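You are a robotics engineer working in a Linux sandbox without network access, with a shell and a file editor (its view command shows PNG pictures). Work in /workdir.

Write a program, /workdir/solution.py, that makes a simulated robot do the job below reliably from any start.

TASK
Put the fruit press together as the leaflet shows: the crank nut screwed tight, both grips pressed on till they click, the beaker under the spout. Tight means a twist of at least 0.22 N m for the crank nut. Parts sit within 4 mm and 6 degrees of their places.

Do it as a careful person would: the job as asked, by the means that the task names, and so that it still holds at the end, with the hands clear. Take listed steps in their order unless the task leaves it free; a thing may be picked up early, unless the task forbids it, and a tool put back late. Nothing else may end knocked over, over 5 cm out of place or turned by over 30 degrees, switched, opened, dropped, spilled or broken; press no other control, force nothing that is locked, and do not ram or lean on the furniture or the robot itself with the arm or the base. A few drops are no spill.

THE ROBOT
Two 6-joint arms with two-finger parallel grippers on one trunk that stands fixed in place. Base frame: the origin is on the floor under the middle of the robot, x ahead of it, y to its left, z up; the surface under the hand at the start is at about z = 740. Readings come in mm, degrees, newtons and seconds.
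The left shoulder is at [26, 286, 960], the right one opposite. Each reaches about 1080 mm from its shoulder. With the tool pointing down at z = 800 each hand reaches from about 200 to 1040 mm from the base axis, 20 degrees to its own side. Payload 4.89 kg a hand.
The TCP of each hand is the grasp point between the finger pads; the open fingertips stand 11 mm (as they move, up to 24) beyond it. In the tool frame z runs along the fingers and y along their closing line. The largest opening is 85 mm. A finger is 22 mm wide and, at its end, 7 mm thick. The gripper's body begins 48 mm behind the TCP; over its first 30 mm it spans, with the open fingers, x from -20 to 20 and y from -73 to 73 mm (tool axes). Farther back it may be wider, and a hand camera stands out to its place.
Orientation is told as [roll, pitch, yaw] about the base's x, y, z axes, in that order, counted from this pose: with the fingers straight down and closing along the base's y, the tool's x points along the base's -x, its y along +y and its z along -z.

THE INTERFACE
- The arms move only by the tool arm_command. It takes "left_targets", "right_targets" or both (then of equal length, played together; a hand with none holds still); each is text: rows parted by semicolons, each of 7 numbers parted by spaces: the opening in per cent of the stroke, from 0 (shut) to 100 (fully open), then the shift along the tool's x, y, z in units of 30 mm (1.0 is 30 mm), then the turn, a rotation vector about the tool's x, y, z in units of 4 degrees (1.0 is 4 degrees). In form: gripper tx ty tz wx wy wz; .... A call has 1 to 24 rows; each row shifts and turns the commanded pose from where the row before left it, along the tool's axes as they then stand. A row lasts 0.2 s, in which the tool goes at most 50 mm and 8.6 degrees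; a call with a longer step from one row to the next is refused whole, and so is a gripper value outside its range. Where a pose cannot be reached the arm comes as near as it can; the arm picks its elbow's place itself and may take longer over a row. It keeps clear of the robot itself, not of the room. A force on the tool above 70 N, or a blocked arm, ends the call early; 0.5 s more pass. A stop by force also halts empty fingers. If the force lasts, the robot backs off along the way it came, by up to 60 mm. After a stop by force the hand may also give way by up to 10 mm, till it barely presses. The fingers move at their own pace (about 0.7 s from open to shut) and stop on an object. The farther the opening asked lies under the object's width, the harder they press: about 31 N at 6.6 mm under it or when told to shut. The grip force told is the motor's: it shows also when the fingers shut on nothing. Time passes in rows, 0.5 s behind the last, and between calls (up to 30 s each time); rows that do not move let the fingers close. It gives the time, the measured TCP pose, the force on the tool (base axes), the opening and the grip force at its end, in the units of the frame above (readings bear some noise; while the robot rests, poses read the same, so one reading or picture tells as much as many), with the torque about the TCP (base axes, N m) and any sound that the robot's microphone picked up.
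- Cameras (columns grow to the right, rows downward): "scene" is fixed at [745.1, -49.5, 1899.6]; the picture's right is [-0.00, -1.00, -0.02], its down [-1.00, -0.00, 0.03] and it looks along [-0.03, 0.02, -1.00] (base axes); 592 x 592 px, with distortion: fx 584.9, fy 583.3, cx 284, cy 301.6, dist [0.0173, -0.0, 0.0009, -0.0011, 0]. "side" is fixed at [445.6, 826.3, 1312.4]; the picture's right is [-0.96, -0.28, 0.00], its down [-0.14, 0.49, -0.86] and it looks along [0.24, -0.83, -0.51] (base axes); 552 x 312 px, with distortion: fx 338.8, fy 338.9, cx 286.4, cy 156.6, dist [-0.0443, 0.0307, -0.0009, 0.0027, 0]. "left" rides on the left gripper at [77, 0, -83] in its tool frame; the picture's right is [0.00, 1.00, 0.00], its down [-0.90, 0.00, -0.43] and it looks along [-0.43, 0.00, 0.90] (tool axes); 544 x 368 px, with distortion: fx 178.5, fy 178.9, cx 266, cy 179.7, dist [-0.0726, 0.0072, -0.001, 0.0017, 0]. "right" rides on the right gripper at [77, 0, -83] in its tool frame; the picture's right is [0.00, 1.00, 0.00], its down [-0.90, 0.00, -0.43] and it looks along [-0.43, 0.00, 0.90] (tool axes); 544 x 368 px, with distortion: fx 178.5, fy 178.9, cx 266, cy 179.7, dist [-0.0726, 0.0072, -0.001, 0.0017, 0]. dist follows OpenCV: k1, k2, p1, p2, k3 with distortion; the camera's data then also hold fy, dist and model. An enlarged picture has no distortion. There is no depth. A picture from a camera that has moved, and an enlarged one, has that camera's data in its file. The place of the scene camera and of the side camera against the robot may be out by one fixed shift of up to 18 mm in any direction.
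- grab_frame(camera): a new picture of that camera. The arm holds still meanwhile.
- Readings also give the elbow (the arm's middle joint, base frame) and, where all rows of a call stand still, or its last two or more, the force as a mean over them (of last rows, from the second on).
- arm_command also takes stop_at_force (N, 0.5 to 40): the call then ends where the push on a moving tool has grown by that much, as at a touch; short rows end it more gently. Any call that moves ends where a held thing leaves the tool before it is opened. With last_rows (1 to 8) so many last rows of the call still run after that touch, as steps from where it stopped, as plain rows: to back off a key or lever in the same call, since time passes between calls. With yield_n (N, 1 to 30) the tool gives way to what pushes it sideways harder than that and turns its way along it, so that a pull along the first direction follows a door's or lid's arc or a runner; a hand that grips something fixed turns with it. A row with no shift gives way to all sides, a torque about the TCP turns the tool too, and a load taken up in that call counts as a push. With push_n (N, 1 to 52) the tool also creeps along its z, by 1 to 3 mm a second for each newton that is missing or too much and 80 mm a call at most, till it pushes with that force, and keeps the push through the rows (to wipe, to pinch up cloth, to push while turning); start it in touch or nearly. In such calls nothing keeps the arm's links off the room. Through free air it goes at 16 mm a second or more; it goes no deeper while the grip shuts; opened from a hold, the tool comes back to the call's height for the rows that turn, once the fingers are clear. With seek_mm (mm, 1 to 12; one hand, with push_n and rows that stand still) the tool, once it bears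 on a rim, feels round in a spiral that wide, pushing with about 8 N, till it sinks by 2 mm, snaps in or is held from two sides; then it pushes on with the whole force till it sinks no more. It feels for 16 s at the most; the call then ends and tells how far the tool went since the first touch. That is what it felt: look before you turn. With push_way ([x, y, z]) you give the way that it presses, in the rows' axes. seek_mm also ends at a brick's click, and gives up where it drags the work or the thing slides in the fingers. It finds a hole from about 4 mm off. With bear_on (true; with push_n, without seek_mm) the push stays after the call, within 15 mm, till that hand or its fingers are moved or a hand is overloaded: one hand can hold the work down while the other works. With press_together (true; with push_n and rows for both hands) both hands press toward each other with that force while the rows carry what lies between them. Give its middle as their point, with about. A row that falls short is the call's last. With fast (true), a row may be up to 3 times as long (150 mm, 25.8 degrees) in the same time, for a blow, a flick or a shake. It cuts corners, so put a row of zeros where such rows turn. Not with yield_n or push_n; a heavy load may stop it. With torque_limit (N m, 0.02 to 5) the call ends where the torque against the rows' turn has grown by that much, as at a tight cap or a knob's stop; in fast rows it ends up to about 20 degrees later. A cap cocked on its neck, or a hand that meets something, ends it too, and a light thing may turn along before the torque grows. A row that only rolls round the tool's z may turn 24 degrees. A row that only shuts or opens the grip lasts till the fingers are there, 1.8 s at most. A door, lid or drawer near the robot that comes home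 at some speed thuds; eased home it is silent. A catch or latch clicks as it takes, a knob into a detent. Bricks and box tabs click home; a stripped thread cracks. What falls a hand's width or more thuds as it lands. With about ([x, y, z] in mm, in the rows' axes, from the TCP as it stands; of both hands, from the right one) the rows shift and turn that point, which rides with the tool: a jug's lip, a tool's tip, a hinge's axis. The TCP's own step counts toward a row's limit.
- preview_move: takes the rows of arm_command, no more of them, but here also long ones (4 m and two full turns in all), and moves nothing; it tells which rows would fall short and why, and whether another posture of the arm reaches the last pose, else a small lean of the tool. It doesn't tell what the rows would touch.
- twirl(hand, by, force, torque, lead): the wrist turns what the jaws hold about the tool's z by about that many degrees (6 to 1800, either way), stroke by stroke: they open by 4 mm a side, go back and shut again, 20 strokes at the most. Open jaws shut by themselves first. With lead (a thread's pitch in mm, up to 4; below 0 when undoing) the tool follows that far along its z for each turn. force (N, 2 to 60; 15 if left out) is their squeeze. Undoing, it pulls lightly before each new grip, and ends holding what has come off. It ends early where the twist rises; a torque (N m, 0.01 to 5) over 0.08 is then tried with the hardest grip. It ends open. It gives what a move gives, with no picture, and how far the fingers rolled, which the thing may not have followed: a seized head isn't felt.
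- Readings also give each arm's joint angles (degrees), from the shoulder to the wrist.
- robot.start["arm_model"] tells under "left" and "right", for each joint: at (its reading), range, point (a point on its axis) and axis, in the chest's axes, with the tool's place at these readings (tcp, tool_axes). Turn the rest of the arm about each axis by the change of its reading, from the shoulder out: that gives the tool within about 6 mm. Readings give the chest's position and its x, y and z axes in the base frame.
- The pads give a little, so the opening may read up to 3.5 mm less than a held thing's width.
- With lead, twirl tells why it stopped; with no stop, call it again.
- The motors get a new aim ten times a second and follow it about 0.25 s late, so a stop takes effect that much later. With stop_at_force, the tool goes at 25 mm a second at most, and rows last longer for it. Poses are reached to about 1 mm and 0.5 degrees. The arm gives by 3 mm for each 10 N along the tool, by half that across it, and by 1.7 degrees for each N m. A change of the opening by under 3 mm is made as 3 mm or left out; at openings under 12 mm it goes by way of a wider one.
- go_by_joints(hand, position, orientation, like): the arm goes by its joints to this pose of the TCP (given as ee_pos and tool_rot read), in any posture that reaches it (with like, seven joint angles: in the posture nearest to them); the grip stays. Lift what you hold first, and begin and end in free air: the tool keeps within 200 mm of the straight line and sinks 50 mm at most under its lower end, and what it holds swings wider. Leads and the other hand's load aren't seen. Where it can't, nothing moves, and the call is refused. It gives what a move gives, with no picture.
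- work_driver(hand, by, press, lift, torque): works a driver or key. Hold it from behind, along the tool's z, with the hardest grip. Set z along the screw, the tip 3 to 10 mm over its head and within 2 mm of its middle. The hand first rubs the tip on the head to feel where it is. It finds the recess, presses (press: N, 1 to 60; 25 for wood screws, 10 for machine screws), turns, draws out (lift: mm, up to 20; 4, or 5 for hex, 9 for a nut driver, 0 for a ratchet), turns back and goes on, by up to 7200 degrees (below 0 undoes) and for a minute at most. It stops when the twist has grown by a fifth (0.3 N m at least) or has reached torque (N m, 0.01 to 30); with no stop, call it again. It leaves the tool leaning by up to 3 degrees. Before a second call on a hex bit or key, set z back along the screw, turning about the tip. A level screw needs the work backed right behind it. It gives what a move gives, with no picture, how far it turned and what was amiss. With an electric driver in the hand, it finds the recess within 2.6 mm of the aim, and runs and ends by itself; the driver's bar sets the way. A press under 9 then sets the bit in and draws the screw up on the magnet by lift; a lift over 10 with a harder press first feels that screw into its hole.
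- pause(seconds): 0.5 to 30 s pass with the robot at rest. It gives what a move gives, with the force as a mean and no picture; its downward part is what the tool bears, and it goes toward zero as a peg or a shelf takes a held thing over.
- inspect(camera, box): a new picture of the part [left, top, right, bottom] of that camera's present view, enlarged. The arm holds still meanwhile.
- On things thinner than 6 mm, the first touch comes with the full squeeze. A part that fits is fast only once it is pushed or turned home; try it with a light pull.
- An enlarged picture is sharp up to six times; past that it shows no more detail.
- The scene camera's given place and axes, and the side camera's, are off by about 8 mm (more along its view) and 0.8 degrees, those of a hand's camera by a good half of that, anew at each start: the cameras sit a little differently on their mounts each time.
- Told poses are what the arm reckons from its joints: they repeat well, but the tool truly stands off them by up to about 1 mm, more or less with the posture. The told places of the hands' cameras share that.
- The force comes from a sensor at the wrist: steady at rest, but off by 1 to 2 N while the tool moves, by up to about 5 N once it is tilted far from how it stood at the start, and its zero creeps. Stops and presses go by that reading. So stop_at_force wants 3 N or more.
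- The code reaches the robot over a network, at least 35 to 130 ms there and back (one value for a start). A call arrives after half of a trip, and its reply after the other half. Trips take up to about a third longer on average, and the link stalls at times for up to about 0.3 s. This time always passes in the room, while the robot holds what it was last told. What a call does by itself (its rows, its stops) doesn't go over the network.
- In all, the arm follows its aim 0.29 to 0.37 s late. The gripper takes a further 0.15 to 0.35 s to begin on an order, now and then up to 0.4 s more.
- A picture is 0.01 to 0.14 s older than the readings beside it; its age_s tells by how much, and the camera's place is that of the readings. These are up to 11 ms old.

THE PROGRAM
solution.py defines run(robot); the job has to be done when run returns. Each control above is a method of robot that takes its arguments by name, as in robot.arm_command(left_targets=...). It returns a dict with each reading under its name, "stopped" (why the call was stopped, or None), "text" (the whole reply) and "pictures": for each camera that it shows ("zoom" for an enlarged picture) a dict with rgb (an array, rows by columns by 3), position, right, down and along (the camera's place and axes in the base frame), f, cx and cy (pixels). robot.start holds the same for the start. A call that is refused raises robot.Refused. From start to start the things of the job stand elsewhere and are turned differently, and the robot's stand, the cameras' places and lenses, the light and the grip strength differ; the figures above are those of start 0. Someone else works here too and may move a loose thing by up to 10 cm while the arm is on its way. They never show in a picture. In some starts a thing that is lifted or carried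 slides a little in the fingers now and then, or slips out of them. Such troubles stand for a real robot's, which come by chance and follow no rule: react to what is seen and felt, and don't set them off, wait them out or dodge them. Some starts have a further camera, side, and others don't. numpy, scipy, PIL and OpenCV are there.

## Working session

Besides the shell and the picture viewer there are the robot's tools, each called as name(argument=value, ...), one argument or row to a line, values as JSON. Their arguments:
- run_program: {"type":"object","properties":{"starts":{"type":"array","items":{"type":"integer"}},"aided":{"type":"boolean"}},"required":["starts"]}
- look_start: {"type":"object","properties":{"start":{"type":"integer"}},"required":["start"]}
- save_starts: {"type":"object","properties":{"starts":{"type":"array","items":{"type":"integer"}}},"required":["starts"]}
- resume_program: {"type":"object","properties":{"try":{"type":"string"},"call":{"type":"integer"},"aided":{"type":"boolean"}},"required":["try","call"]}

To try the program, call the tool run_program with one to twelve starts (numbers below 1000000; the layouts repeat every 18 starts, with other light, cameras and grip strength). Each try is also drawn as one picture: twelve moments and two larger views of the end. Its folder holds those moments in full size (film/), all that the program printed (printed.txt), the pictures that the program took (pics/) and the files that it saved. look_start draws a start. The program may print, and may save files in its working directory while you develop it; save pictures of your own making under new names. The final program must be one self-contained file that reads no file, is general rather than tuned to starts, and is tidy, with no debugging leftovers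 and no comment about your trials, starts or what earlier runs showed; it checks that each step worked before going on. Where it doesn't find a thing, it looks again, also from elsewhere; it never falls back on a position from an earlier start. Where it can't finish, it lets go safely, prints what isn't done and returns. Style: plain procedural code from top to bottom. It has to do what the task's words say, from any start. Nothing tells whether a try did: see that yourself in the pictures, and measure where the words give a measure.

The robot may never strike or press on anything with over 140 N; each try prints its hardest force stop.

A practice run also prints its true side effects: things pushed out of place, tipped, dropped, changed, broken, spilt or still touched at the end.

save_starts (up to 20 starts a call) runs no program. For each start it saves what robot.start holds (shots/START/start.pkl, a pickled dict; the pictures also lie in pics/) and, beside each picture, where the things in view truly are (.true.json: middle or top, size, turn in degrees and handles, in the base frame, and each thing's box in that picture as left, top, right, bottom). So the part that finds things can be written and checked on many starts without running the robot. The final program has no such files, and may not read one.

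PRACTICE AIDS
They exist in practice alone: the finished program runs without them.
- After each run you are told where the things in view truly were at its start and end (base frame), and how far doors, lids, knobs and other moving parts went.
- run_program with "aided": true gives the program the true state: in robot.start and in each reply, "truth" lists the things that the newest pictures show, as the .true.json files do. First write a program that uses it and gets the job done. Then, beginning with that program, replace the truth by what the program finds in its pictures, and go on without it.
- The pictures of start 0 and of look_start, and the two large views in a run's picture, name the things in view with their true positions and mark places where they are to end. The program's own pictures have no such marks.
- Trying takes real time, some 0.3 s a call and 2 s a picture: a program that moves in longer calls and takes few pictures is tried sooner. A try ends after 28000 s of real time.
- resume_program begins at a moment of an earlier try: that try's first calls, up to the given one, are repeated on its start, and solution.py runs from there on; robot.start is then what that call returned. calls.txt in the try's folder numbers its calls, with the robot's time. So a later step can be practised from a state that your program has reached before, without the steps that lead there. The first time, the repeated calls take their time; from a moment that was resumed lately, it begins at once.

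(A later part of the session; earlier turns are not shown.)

```bash
cd /workdir && cat src/80_hands.py
```

```text
# ---------------------------------------------------------------- picking and placing

def feel(hand, T, force=5.0, step=20.0):
    """Move the tool toward a pose till it touches. Returns how far short it ended."""
    stopped = glide(hand, T, step=step, stop_at_force=force)
    short = apart(state.aim[hand], T)[0] if stopped else 0.0
    if stopped: log("  feel", hand, round(short, 1), state.reading[hand + "_force"], untwist(inv(T) @ measured(hand)))  #D
    return short


def bear_down(hand, force, **options):
    """Press straight down with a force, from where the tool touches."""
    down = -state.aim[hand][2, :3] * [0.5, 0.5, 1.0]
    play(hand, [state.aim[hand]] * 5, push_n=force, push_way=[float(v) for v in unit(down)], **options)


def holds_well(hand):
    return -5 < width(hand) - state.held[hand].size < 4


def check_hold(hand):
    if not holds_well(hand):
        raise Setback(f"the {state.held[hand].kind} is not in the fingers as it should be")


def let_go(hand, back=60.0):
    """Open the fingers and draw the hand back."""
    held, state.held[hand] = state.held[hand], None
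    set_jaws(hand, (held.size if held else width(hand)) + RELEASE)
    start, state.way_out[hand] = state.aim[hand], None
    play(hand, [start @ shift(0, 0, -d) for d in (5, 15, 30)] + line(start @ shift(0, 0, -30), start @ shift(0, 0, -back)))


def still_there(hand, part, views):
    """A last look from the hand on its way in; the part's pose gains from it."""
    shape, solids = SHAPES[part.kind], obstacles(part)
    view = snap(hand, middle_of(part), np.linalg.norm(shape.half) + 15)
    seen = refine(shape, part.pose, [view], solids, reaches=(2.5, 2, 1.5, 1), stiffness=(30,) * 6)
    aside = np.linalg.norm(np.cross(apply(seen, shape.middle) - middle_of(part), unit(middle_of(part) - view.eye)))
    score = support(shape, seen, [view], solids, least=0)
    log("  last look", round(score, 2), round(aside, 1), len(visible(shape, seen, view, solids)))  #D
    show("last", [view], [(shape, seen)], solids)  #D
    if score < 0.25 / part.setbacks or aside > 2.5:
        return False
    part.pose = refine(shape, part.pose, views + [view], solids, reaches=(1.5, 1, 0.7))
    return True


def shove(part):
    """Push a boxed-in stave along the ground with the shut fingertips, to where there is room round it."""
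    solids, plans, hand = raised_obstacles(part), shove_plans(part)[:12], nearer_hand(part.pose[:3, 3])
    leans = [HOME] + [turn(axis, angle) for angle in (20, 40) for axis in (Y, -Y, X, -X)]
    for plan, lean, roll in itertools.product(plans, leans, (90, -90, 0, 180)):
        tip = lean @ turn(Z, roll) @ POINTING_DOWN @ shift(0, 0, -finger_tip(0))
        balls = placed_balls(tip, finger_balls(0))
        lowest = (balls[:, 2] - balls[:, 3]).min()
        low = balls[balls[:, 2] - lowest < 9]
        start, end = plan.face @ shift(-(low[:, 0] + low[:, 3]).max(), -low[:, 1].mean(), 3 - lowest) @ tip
        above = [shift(0, 0, STANDOFF) @ T for T in (start, end)]
        if all(arm_is_clear(hand, T, solids) for T in [start, end] + above):
            gaps, heights = clearances(np.array(line(above[0], start, 15) + line(start, end, 6)), gripper_balls(0), solids)
            if min(gaps.min(), heights.min()) > 1:
                break
    else:
        return
    log("shove", hand, start[:3, 3], end[:3, 3] - start[:3, 3], start[:3, 2], roll, round(gaps.min(), 1))  #D
    state.opening[hand] = 0.0
    travel(hand, above[0], start, end, above[1])
    state.way_out[hand] = above[0]
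    if feel(hand, start, 4) > 3:
        raise Setback("the fingers met something beside the stave")
    stroke = end[:3, 3] - start[:3, 3]
    short = feel(hand, shift(stroke) @ state.aim[hand], 6)
    back = shift(-3 * unit(stroke)) @ state.aim[hand]
    state.way_out[hand] = None
    play(hand, [back] + line(back, shift(0, 0, STANDOFF) @ back))
    part.pose, part.setbacks = shift(-short * unit(stroke)) @ plan.pose, 0


def plan_pickup(step):
    """Choose a part for a step and have a close look at it. Returns the way to grasp it, and the views."""
    def candidates(least):
        return [part for part in state.loose if part.kind == step.kind and part.score >= least]

    look_for_lost()
    if not candidates(PLAIN_SUPPORT):
        state.missed.add(step.kind)
        search_bench()
    least = PLAIN_SUPPORT if candidates(PLAIN_SUPPORT) else FAINT_SUPPORT
    if not candidates(least):
        raise Setback(f"no {step.kind} is to be seen")
    way = choose(step, candidates(least))
    spot = middle_of(way.part if way else max(candidates(least), key=urgency))
    views = look_around(way.hand if way else nearer_hand(spot), spot, 265, 105, start=fresh_side())
    update(views, spot, 95, least)
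    close = [part for part in candidates(least) if np.linalg.norm(middle_of(part) - spot) < 70]
    if not close:
        state.lost_at[step.kind] = spot
        raise Setback(f"the {step.kind} is gone from its place")
    way = choose(step, close)
    if way is None:
        for part in close:
            part.setbacks += 1
        if choose(step, candidates(least)) is None:
            step.dearest_grasp += 4
            if step.kind == "stave":
                shove(max(close, key=urgency))
        raise Setback(f"the {step.kind} cannot be grasped")
    return way, views


def pick(step):
    """Pick up a part for a step. Returns the hand that holds it."""
    way, views = plan_pickup(step)
    hand, part = way.hand, way.part
    log("pick", step.kind, hand, middle_of(part), "size", way.grasp.size, way.opening, "cost", round(way.cost, 1), "tilt", round(slope(-way.tool[:3, 2])), way.direct)  #D
    part.setbacks += 1
    step.tried.append(way.tool)
    hold = inv(part.pose) @ way.tool
    state.opening[hand] = way.opening
    travel(hand, way.tool @ shift(0, 0, -STANDOFF), way.tool, shift(0, 0, 125) @ way.tool)
    state.way_out[hand] = state.aim[hand]
    if feel(hand, way.tool @ shift(0, 0, -45), 4) > 0 or not still_there(hand, part, views):
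        raise Setback(f"the {step.kind} has moved")
    short = feel(hand, part.pose @ hold, 4)
    if short > 4:
        raise Setback("the fingers met something on their way in")
    set_jaws(hand, 0)
    log("  shut", width(hand), state.reading[hand + "_grasp_force"], state.reading[hand + "_force"])  #D
    if not -5 < width(hand) - way.grasp.size < 3:
        set_jaws(hand, way.opening)
        raise Setback(f"the fingers did not close on the {step.kind}")
    state.loose = [other for other in state.loose if other is not part]
    rest = shift(-part.pose[:3, 3]) @ part.pose
    state.held[hand] = Record(kind=part.kind, pose=shift(0, 0, short) @ inv(hold), size=way.grasp.size, direct=way.direct, rest=rest, setbacks=0)
    on_press = np.linalg.norm(apply(inv(state.press), middle_of(part))[:2]) < 60
    height = max(125, on_press * (SPINDLE_TOP + 15 - apply(inv(state.press) @ part.pose, SHAPES[part.kind].skin)[:, 2].min()))
    state.way_out[hand] = shift(0, 0, height) @ state.aim[hand]
    if play(hand, [shift(0, 0, height * (k / 12) ** 1.7) @ state.aim[hand] for k in range(1, 13)]):
        raise Setback(f"the {step.kind} is caught")
    state.way_out[hand] = None
    check_hold(hand)
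    return hand


def put_down(hand):
    """Set the held part down on a free spot of the board."""
    held, solids, tool = state.held[hand], raised_obstacles(), state.aim[hand]
    shape = SHAPES[held.kind]
    spots = apply(state.board, level_grid((-120, -360), (121, 361), 20, 0))
    free = np.minimum(distance(solids, spots + 8 * Z), distance(solids, spots + 60 * Z)) - np.linalg.norm(shape.half)
    spots = spots[np.argsort(np.linalg.norm(spots - tool[:3, 3], axis=1) / 20 - np.minimum(free, 35))[:40]]
    for spot, spin in itertools.product(spots, ALL_ROUND[::2]):
        T = shift(spot - apply(held.rest, shape.skin)[:, 2].min() * Z) @ spin @ held.rest @ inv(held.pose)
        above = shift(0, 0, 125) @ T
        if clearances(T[None], gripper_balls(held.size + RELEASE, (0, 50)), solids)[0][0] > 3 and arm_is_clear(hand, T, solids) and arm_is_clear(hand, above, solids):
            break
    else:
        raise Setback(f"there is no room to put the {held.kind} down")
    log("put down", hand, held.kind, spot)  #D
    travel(hand, above, T)
    state.way_out[hand] = above
    feel(hand, shift(0, 0, -20) @ T, 4)
    state.loose.append(Record(kind=held.kind, pose=state.aim[hand] @ held.pose, setbacks=1, score=1.0))
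    let_go(hand, STANDOFF)


def hand_over(giver, step):
    """Pass the held stave to the other hand, which takes it by its end. Returns that hand."""
    taker, held = OTHER[giver], state.held[giver]
    plan = meeting(giver, held.pose, held.size, takings(taker, step))
    if plan is None:
        raise Setback("the hands cannot meet")
    T, G = plan
    state.opening[taker] = 30.0
    travel(giver, T)
    check_hold(giver)
    travel(taker, T @ held.pose @ G @ shift(0, 0, -55))
    for back in (40, 48, 34):
        believed = measure_held(giver, [snap(hand, (state.aim[giver] @ held.pose)[:3, 3], 65) for hand in HANDS])
        goal = state.aim[giver] @ held.pose @ G
        state.way_out[taker] = goal @ shift(0, 0, -55)
        if feel(taker, goal @ shift(0, 0, -back), 4) > 0:
            raise Setback("the hands did not meet")
        if believed:
            break
    short = feel(taker, goal, 4)
    if short > 6:
        raise Setback("the hands did not meet")
    set_jaws(taker, 0)
    log("  taken", width(taker), state.reading[taker + "_force"], state.reading[taker + "_wrist_torque"])  #D
    if not 5 < width(taker) < 13:
        set_jaws(taker, 30)
        raise Setback("the other hand did not get hold of the stave")
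    upright = HOME if G[2, 2] < 0 else turn(X, 180)
    state.held[taker] = Record(kind="stave", pose=shift(0, 0, short) @ inv(G), size=10, direct=True, rest=upright, setbacks=0)
    state.way_out[taker] = None
    let_go(giver)
    check_hold(taker)
    return taker


def line_up(hand, step):
    """Hold the part over its place and look at it till it is clear how it sits in the fingers. Returns the way in."""
    held, watcher, shape, sightings = state.held[hand], OTHER[hand], SHAPES[step.kind], []
    for swerve in (0, 30, -30, 15):
        ways = deliveries(hand, held.pose, held.size, step)
        if not ways:
            raise Setback(f"the {held.kind} cannot be set in as it is held")
        tools = list(ways[0].poses @ inv(held.pose))
        tools += [shift(0, 0, -step.beyond) @ tools[-1], tools[-1] @ shift(0, 0, -60)]
        travel(hand, *tools)
        check_hold(hand)
        middle = apply(ways[0].poses[0], shape.middle)
        take_post(watcher, (middle + apply(state.press, [0, 0, 70])) / 2, state.aim[hand][:3, 1], swerve + 20 * held.setbacks, swept(hand, tools))
        views = [view for camera in HANDS for view in anchored(camera, middle, np.linalg.norm(shape.half) + 25)]
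        if any(view.astray for view in views) and not step.press_followed:
            step.press_followed = True
            follow_press(watcher)
            continue
        sightings += [(view, inv(state.aim[hand]) @ view.told) for view in views]
        for view, from_tool in sightings:
            view.told = state.aim[hand] @ from_tool
        if measure_held(hand, [seat(view) for view, _ in sightings]):
            return ways[0]
    raise Setback(f"the {held.kind} is not to be seen well in the fingers")


def set_in(hand, step):
    """Bring the held part down till it bears on its place. Returns that place, as turned for it."""
    def short():
        return state.aim[hand][2, 3] - tools[-1][2, 3]

    way, held = line_up(hand, step), state.held[hand]
    tools = way.poses @ inv(held.pose)
    glide(hand, tools[0], step=5.0)
    state.way_out[hand] = tools[0]
    free_load = state.reading[hand + "_force"][2]
    blocked = any(feel(hand, T, step.force) > 0 for T in [*tools[1:-1], shift(0, 0, step.rim + 4) @ tools[-1]])
    bears = blocked or feel(hand, shift(0, 0, -step.beyond) @ tools[-1], step.force, 3.5) > 0 or state.reading[hand + "_force"][2] > free_load + 2.5
    log("  set", bears, round(short(), 1), state.reading[hand + "_force"])  #D
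    for options in ({}, {"seek_mm": 3.5}):
        check_hold(hand)
        if step.slack < short() < step.rim + 8:
            bear_down(hand, step.force + 5, **options)
            log("  bore", options, round(short(), 1), untwist(inv(tools[-1]) @ state.aim[hand]))  #D
    aside = np.linalg.norm((state.aim[hand] - tools[-1])[:2, 3])
    if not bears or short() > step.slack or short() < -step.beyond - 3 or aside > 6.5:
        raise Setback(f"the {held.kind} does not find its place")
    return way.place
```

```bash
cd /workdir && cat src/85_job.py src/60_shapes.py
```

```text
# ---------------------------------------------------------------- fastening

def reach_for(tools, solids):
    """The hand and the first of the tool poses that it can get to from above, the easiest way round."""
    for group in tools:
        options = [(effort(hand, joints_for(hand, T)), hand, T) for hand in HANDS for T in group
                   if arm_is_clear(hand, T, solids) and arm_is_clear(hand, shift(0, 0, 30) @ T, solids)]
        if options:
            return min(options, key=lambda option: option[0])[1:]
    raise Setback("neither hand can get there")


def start_thread(hand):
    """Turn the crank nut, which is held on the spindle's tip, till its thread has taken."""
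    axis = shift(state.press[:3, 3])
    for _ in range(3):
        play(hand, [axis @ turn(Z, -8 * k) @ inv(axis) @ state.aim[hand] for k in range(1, 6)], push_n=5)


def tighten(step, seen):
    """Screw the crank nut down by its hub. Returns whether the twist rose to the full torque."""
    hub = np.r_[state.press[:2, 3], seen.pose[2, 3] + 16.5 + finger_tip(32)]
    hand, T = reach_for([frame(hub, -Z) @ ALL_ROUND], obstacles())
    state.opening[hand] = 44.0
    park(OTHER[hand])
    travel(hand, shift(0, 0, 30) @ T)
    state.way_out[hand] = state.aim[hand]
    if feel(hand, T, 4) > 4:
        raise Setback("the fingers do not get round the crank nut")
    for by in (1440, 720, 360, 360, 360):
        reply = ask("twirl", hand=hand, by=by, force=30, torque=TORQUE, lead=THREAD_PITCH)
        state.aim[hand], state.opening[hand] = measured(hand), width(hand)
        state.way_out[hand] = shift(0, 0, 40) @ state.aim[hand]
        log("  twirl", measured(hand)[:3, 3] - state.press[:3, 3], reply["stopped"], width(hand), joints(hand)[5])  #D
        if reply["stopped"]:
            break
    let_go(hand)
    return "torque asked" in (reply["stopped"] or "")


def press_home(step, seen, forces=(8, 16)):
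    """Press on the top of a part with the shut fingertips, harder and harder till it clicks. Returns whether it did."""
    top = apply(seen.pose, SHAPES[seen.kind].middle) + SHAPES[seen.kind].half[2] * unit(seen.pose[:3, 2] * seen.pose[2, 2])
    if seen.kind == "hoop":
        top = top + 70 * unit(np.cross(seen.pose[:3, 2], np.cross(Z, seen.pose[:3, 2])) + 1e-6 * X)
    tips = [turn(Y, lean) @ POINTING_DOWN @ shift(11 * np.sign(lean), 0, -finger_tip(0)) for lean in (0, 12, 20, 28)]
    hand, T = reach_for([shift(top) @ ALL_ROUND @ tip for tip in tips], obstacles())
    state.opening[hand], state.loose = 0.0, state.loose + [seen]
    try:
        travel(hand, shift(0, 0, 30) @ T, T)
    finally:
        state.loose.pop()
    state.way_out[hand] = state.aim[hand]
    glide(hand, shift(0, 0, 8) @ T)
    if feel(hand, shift(0, 0, -14) @ T, 4, 3.0) == 0:
        raise Setback(f"the fingers miss the {seen.kind}")
    for force in forces:
        bear_down(hand, force)
        log("  pressed", force, round(measured(hand)[2, 3] - T[2, 3], 1), state.reading[hand + "_force"], round(slope(-T[:3, 2])))  #D
        if clicked():
            break
    state.way_out[hand] = None
    glide(hand, shift(0, 0, 45) @ state.aim[hand], step=10.0)
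    return clicked()


def clicked():
    return "snap" in state.heard or "click" in state.heard


def click_on(step, seen):
    """Press a grip that stands on its pin till it clicks."""
    return clicked() or press_home(step, seen, (14, 22, 30, 38, 45, 52))


# ---------------------------------------------------------------- the job

TORQUE, THREAD_PITCH, ATTEMPTS = 0.33, 2.0, 20


def plain_step(name, kind, place, offsets, **options):
    """A step: a part, its place on the press, and the offsets that it comes in by.

    Coming down, it may catch on a rim so far over the last offset; it may be let go slack over that, and is felt for so far beyond."""
    step = Record(name=name, kind=kind, place=place, ways=[[shift(offset) for offset in offsets]], rim=0.0, slack=5.0, beyond=6.0,
                  force=6.0, least_gap=1.5, fasten=None, press_followed=False, left_at=None, tried=[], dearest_grasp=22.0)
    vars(step).update(options)
    return step


def spindle_step(name, kind, height, **options):
    return plain_step(name, kind, shift(0, 0, height), [(SPINDLE_TOP + 12 - height) * Z, 0 * Z], **{"force": 8.0, **options})


def stave_step(number, socket):
    """A stave goes straight down into its socket; at the end of the arm's reach it starts tilted toward the robot."""
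    place = turn(Z, 36 * socket) @ shift(SOCKET_RADIUS, 0, FLOOR + 55) @ turn(Z, 90)
    step = plain_step(f"stave {number}", "stave", place, [124 * Z, 0 * Z], rim=SOCKET_TOP - FLOOR, slack=7.0, beyond=12.0)
    foot = apply(place, -55 * Z)
    step.ways.append([shift(foot + 124 * Z) @ turn(Y, 11) @ shift(-foot), shift(26 * Z), HOME])
    return step


def leaflet_steps():
    """The leaflet's steps, in their order. The places of the grips are given on the crank nut."""
    steps = [spindle_step("drain disc", "disc", FLOOR), spindle_step("pressing plate", "plate", 86),
             spindle_step("lower block", "block", 112), spindle_step("upper block", "block", 148)]
    steps += [stave_step(number + 1, socket) for number, socket in enumerate((5, 4, 6, 3, 7, 2, 8, 1, 9, 0))]
    steps += [plain_step("hoop", "hoop", shift(0, 0, 160.5), [32 * Z, 7 * Z], rim=9.0, least_gap=-1.0),
              spindle_step("washer", "washer", 184, least_gap=0.3),
              plain_step("crank nut", "crank", shift(0, 0, 194), [31 * Z, 11 * Z], rim=7.0, slack=4.5, fasten=tighten)]
    steps += [plain_step(name, "grip", shift(side * PIN_PLACE, 0, 14), [32 * Z, 1 * Z], rim=11.0, fasten=click_on)
              for name, side in (("first grip", -1), ("second grip", 1))]
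    steps += [plain_step("beaker", "beaker", shift(RING_PLACE, 0, 6), [55 * X + 50 * Z, 55 * X + 6.5 * Z, 6.5 * Z, 0 * Z], rim=2.5, slack=2.8, force=4.0)]
    return steps


def deliver(step):
    """Fetch the part of a step and leave it at its place."""
    for hand in HANDS:
        if state.held[hand] and state.held[hand].setbacks > 2:
            put_down(hand)
    hand = next((hand for hand in HANDS if state.held[hand]), None) or pick(step)
    if not state.held[hand].direct:
        hand = hand_over(hand, step)
    state.heard = ""
    place = set_in(hand, step)
    if step.kind == "crank":
        start_thread(hand)
    step.left_at, step.hand, step.fast = place, hand, step.fasten is None
    let_go(hand)


def inspect_step(step):
    """Look at the part that was left at its place: from where the hands are, and from other sides if it does not seem right."""
    shape, place = SHAPES[step.kind], state.press @ step.left_at
    middle, radius = apply(place, shape.middle), 1.1 * np.linalg.norm(shape.half) + 20
    seen = sight_part(step.kind, place, [view for camera in HANDS for view in anchored(camera, middle, radius)])
    for hand in (step.hand, OTHER[step.hand]):
        if not (seen.home if step.fast else seen.there):
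            state.loose.append(Record(kind=step.kind, pose=shift(0, 0, 12) @ place))
            try:
                views = look_around(hand, middle, 250, radius, lean=40, count=4, start=fresh_side())
            finally:
                state.loose.pop()
            again = sight_part(step.kind, place, views)
            if again.there:
                return again
    return seen


def complete(step):
    """Do what is left of a step, up to seeing its part home and fast."""
    if step.left_at is None:
        deliver(step)
    for _ in range(3):
        seen = inspect_step(step)
        if seen.home and step.fast:
            pose = state.press @ step.left_at
            state.fitted.append(Record(kind=step.kind, pose=frame(pose[:3, 3], Z, seen.pose[:3, 0]) if step.kind == "crank" else pose))
            return
        if not seen.there or step.kind not in ("stave", "hoop", "crank", "grip"):
            break
        if step.fasten:
            step.fast = step.fasten(step, seen)
        else:
            press_home(step, seen)
    if not (seen.there and step.fasten):
        state.loose.append(Record(kind=step.kind, pose=seen.pose, setbacks=-3, score=1.0))
        step.left_at = None
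    raise Setback(f"the {step.kind} is not home")


def recover():
    """After a setback, find out what the hands still hold and bring them back into free air."""
    for hand in HANDS:
        held = state.held[hand]
        if held:
            set_jaws(hand, 0)
            held.setbacks += 1 if holds_well(hand) else 3
            if width(hand) < 3:
                state.held[hand], state.lost_at[held.kind] = None, state.aim[hand][:3, 3]
        if state.way_out[hand] is not None:
            glide(hand, state.way_out[hand], step=12.0)
            state.way_out[hand] = None


def persist(action, arguments):
    """Try an action with one argument after another till it works. Returns whether it did."""
    for number, argument in enumerate(arguments):
        try:
            if number:
                recover()
            action(argument)
            return True
        except Setback as trouble:
            log("SETBACK", trouble)  #D
            state.trouble = trouble
    return False


def stand_clear(hand):
    if state.held[hand]:
        put_down(hand)
    if state.way_out[hand] is not None:
        recover()
    park(hand)


def wake(robot):
    state.robot, state.reading, state.heard = robot, robot.start, ""
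    state.aim = {hand: measured(hand) for hand in HANDS}
    state.opening = {hand: 85.0 for hand in HANDS}
    state.held, state.way_out = dict.fromkeys(HANDS), dict.fromkeys(HANDS)
    state.lenses = robot.start["pictures"]
    state.trim = {camera: np.eye(4) for camera in robot.start["pictures"]}
    state.mount = {hand: inv(measured(hand)) @ told_pose(robot.start["pictures"][hand]) for hand in HANDS}
    state.loose, state.fitted, state.lost_at, state.missed = [], [], {}, set()
    state.furniture = [box(shift(700, 0, TABLE_TOP), [500, 700, 270])]
    state.random = np.random.default_rng(0)


def run(robot):
    wake(robot)
    left = leaflet_steps()
    if resumed(robot, left) or persist(survey, ("scene", "left", "right", "scene")):  #D
    #F if persist(survey, ("scene", "left", "right", "scene")):
        while left:
            step = left[0]
            if skipped(20 - len(left)): left.pop(0); continue  #D
            if 20 - len(left) >= STOP: break  #D
            dump(20 - len(left))  #D
            if step.kind == "grip":
                crank = next(part for part in state.fitted if part.kind == "crank")
                step.place = inv(state.press) @ crank.pose @ step.place
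            if not persist(complete, [step] * ATTEMPTS):
                break
            left.pop(0)
    if left:
        print(f"Not done: {', '.join(step.name for step in left)}. Stopped because {state.trouble}.")
    for hand in sorted(HANDS, key=lambda hand: state.held[hand] is None):
        persist(stand_clear, [hand] * 3)


# ---------------------------------------------------------------- the parts, each in its own frame with z along its axis

HOME = np.eye(4)
FLOOR, SOCKET_TOP, SOCKET_RADIUS, SPINDLE_TOP, RING_PLACE, PIN_PLACE = 66.0, 84.0, 65.0, 213.0, 130.0, 52.0


def turned_part(profile, solids, rings=()):
    return shape_of(np.vstack([lathe(profile)] + [ring(*r) for r in rings]), solids)


def press_shape():
    decagon = np.array([apply(turn(Z, 18 + 36 * k), X)[:2] for k in range(10)]) / np.cos(np.radians(18))
    foot = np.array([[-75, -80], [72, -80], [162, -28], [162, 28], [72, 80], [-75, 80]], float)
    outline = [lathe([(0, FLOOR), (91.2, FLOOR), (91.2, 78), (86, 78), (86, FLOOR)]), prism(56.5 * decagon, 0, FLOOR, sides=False),
               prism(foot, 0, 5.5, sides=False), lathe([(7, FLOOR), (7, 122)]), ring(3.75, SPINDLE_TOP, pitch=1.5)]
    outline += [placed_outline(turn(Z, 36 * k) @ shift(SOCKET_RADIUS, 0, 0), prism(rectangle(8.3, 17.9), FLOOR, SOCKET_TOP, sides=False)) for k in range(10)]
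    outline += [placed_outline(shift(RING_PLACE, 0, 0), ring(r, z)) for r, z in ((26, 9.7), (23.2, 9))]
    solids = [tube(HOME, 91.5, 58, FLOOR), tube(HOME, 91.5, FLOOR, 78, 86), tube(HOME, 75, FLOOR, SOCKET_TOP, 57), tube(HOME, 7, FLOOR, SPINDLE_TOP),
              box(shift(-1.5, 0, 3), [73.5, 80, 3]), box(shift(116, 0, 3), [46, 28, 3]), tube(shift(RING_PLACE, 0, 0), 26, 6, 10, 23),
              box(shift(102, 0, 66), [12, 4.5, 4.5]), box(shift(117, 0, 62), [4.5, 4.5, 7])]
    for side in (-1, 1):
        solids += [box(shift(117, 54 * side, 3) @ turn(Z, -30 * side) @ shift(0, -24 * side, 0), [52, 24, 3])]
        solids += [tube(shift(x, 55 * side, 0), 10, 6, 58) for x in (-42, 42)]
    return shape_of(np.vstack(outline), solids)


def board_shape():
    outline, solids = [prism(rectangle(175, 430), -12, 0, 12, sides=False)], [box(shift(0, 0, -6), [175, 430, 6])]
    for x, y in itertools.product((-140, -68), range(142, 400, 62)):
        outline += [placed_outline(shift(x, y, 0), prism(rectangle(a, b), 0, 16, 7, sides=False)) for a, b in ((11, 21.5), (7, 17.5))]
        solids += [box(shift(x + side, y, 8), [2.5, 21.5, 8]) for side in (-8.5, 8.5)] + [box(shift(x, y + side, 8), [11, 2.5, 8]) for side in (-19, 19)]
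    return shape_of(np.vstack(outline), solids)


def stave_shape():
    ends, flanks = (prism(rectangle(15.3, 4.8), -54.8, 54.8, pitch) for pitch in (3, 6))
    return shape_of(np.vstack([ends[ends[:, 5] == 0], flanks[flanks[:, 5] > 0]]), [box(HOME, [15.5, 5, 55])])


def crank_shape():
    outline, solids = [lathe([(0, 0), (16, 0), (16, 26), (7, 26), (7, 24)])], [tube(HOME, 16, 0, 26, 7), box(shift(0, 0, 9), [PIN_PLACE, 5, 5])]
    for T in (HOME, turn(Z, 180)):
        pin = T @ shift(PIN_PLACE, 0, 0)
        outline += [placed_outline(pin, lathe([(0, 4), (11, 4), (11, 14), (0, 14)])), placed_outline(pin, ring(2.8, 26))]
        outline += [placed_outline(T, edge_rows([16, 5 * side, z], [42, 5 * side, z], Y * side, Z * np.sign(z - 9), 4)) for side in (-1, 1) for z in (4, 14)]
        solids += [tube(pin, 11, 4, 14), tube(pin, 4, 14, 26)]
    return shape_of(np.vstack(outline), solids)


PRESS, BOARD = press_shape(), board_shape()
BOARD_UNDER_PRESS = turn(Z, 180) @ shift(-50, 0, 0)
SHAPES = {
    "disc": turned_part([(0, 0), (54, 0), (54, 6), (16, 6), (16, 20), (9.5, 20), (7.5, 18)], [tube(HOME, 54, 0, 6, 7.5), tube(HOME, 16, 6, 20, 7.5)],
                        [(r, 6) for r in (23.2, 24.8, 32.2, 33.8, 40.2, 41.8, 48.2, 49.8)]),
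    "plate": turned_part([(0, 0), (54, 0), (54, 8), (21, 8), (21, 26), (9.5, 26), (7.5, 24)], [tube(HOME, 54, 0, 8, 7.5), tube(HOME, 21, 8, 26, 7.5)]),
    "block": turned_part([(0, 0), (24, 0), (24, 36), (9.7, 36), (7.7, 34)], [tube(HOME, 24, 0, 36, 7.5)], [(7.7, 34)]),
    "stave": stave_shape(),
    "hoop": turned_part([(74, 0), (77.3, 0), (77.3, 19), (64, 19), (64, 15)], [tube(HOME, 77.3, 0, 19, 73), tube(HOME, 77.3, 15, 19, 64)]),
    "washer": turned_part([(0, 0), (20, 0), (20, 10), (9.7, 10), (7.7, 8)], [tube(HOME, 20, 0, 10, 7.5)], [(7.7, 8)]),
    "crank": crank_shape(),
    "grip": shape_of(np.vstack([lathe([(0, 0), (10, 0), (10, 11.5), (11.6, 26), (10.4, 34), (4, 38.5), (0, 38.5)], 3), ring(4, 0, (0, -1), (0, -1))]),
                     [tube(HOME, 10, 0, 16, 4), tube(HOME, 11.4, 16, 33), tube(HOME, 7, 33, 38.5)]),
    "beaker": turned_part([(0, 0), (22, 0), (22.5, 40), (20.3, 40), (19.5, 3), (0, 3)], [tube(HOME, 22.3, 0, 40, 20), tube(HOME, 22, 0, 3)]),
}
COUNTS = {"disc": 1, "plate": 1, "block": 2, "stave": 10, "hoop": 1, "washer": 1, "crank": 1, "grip": 2, "beaker": 1}
```

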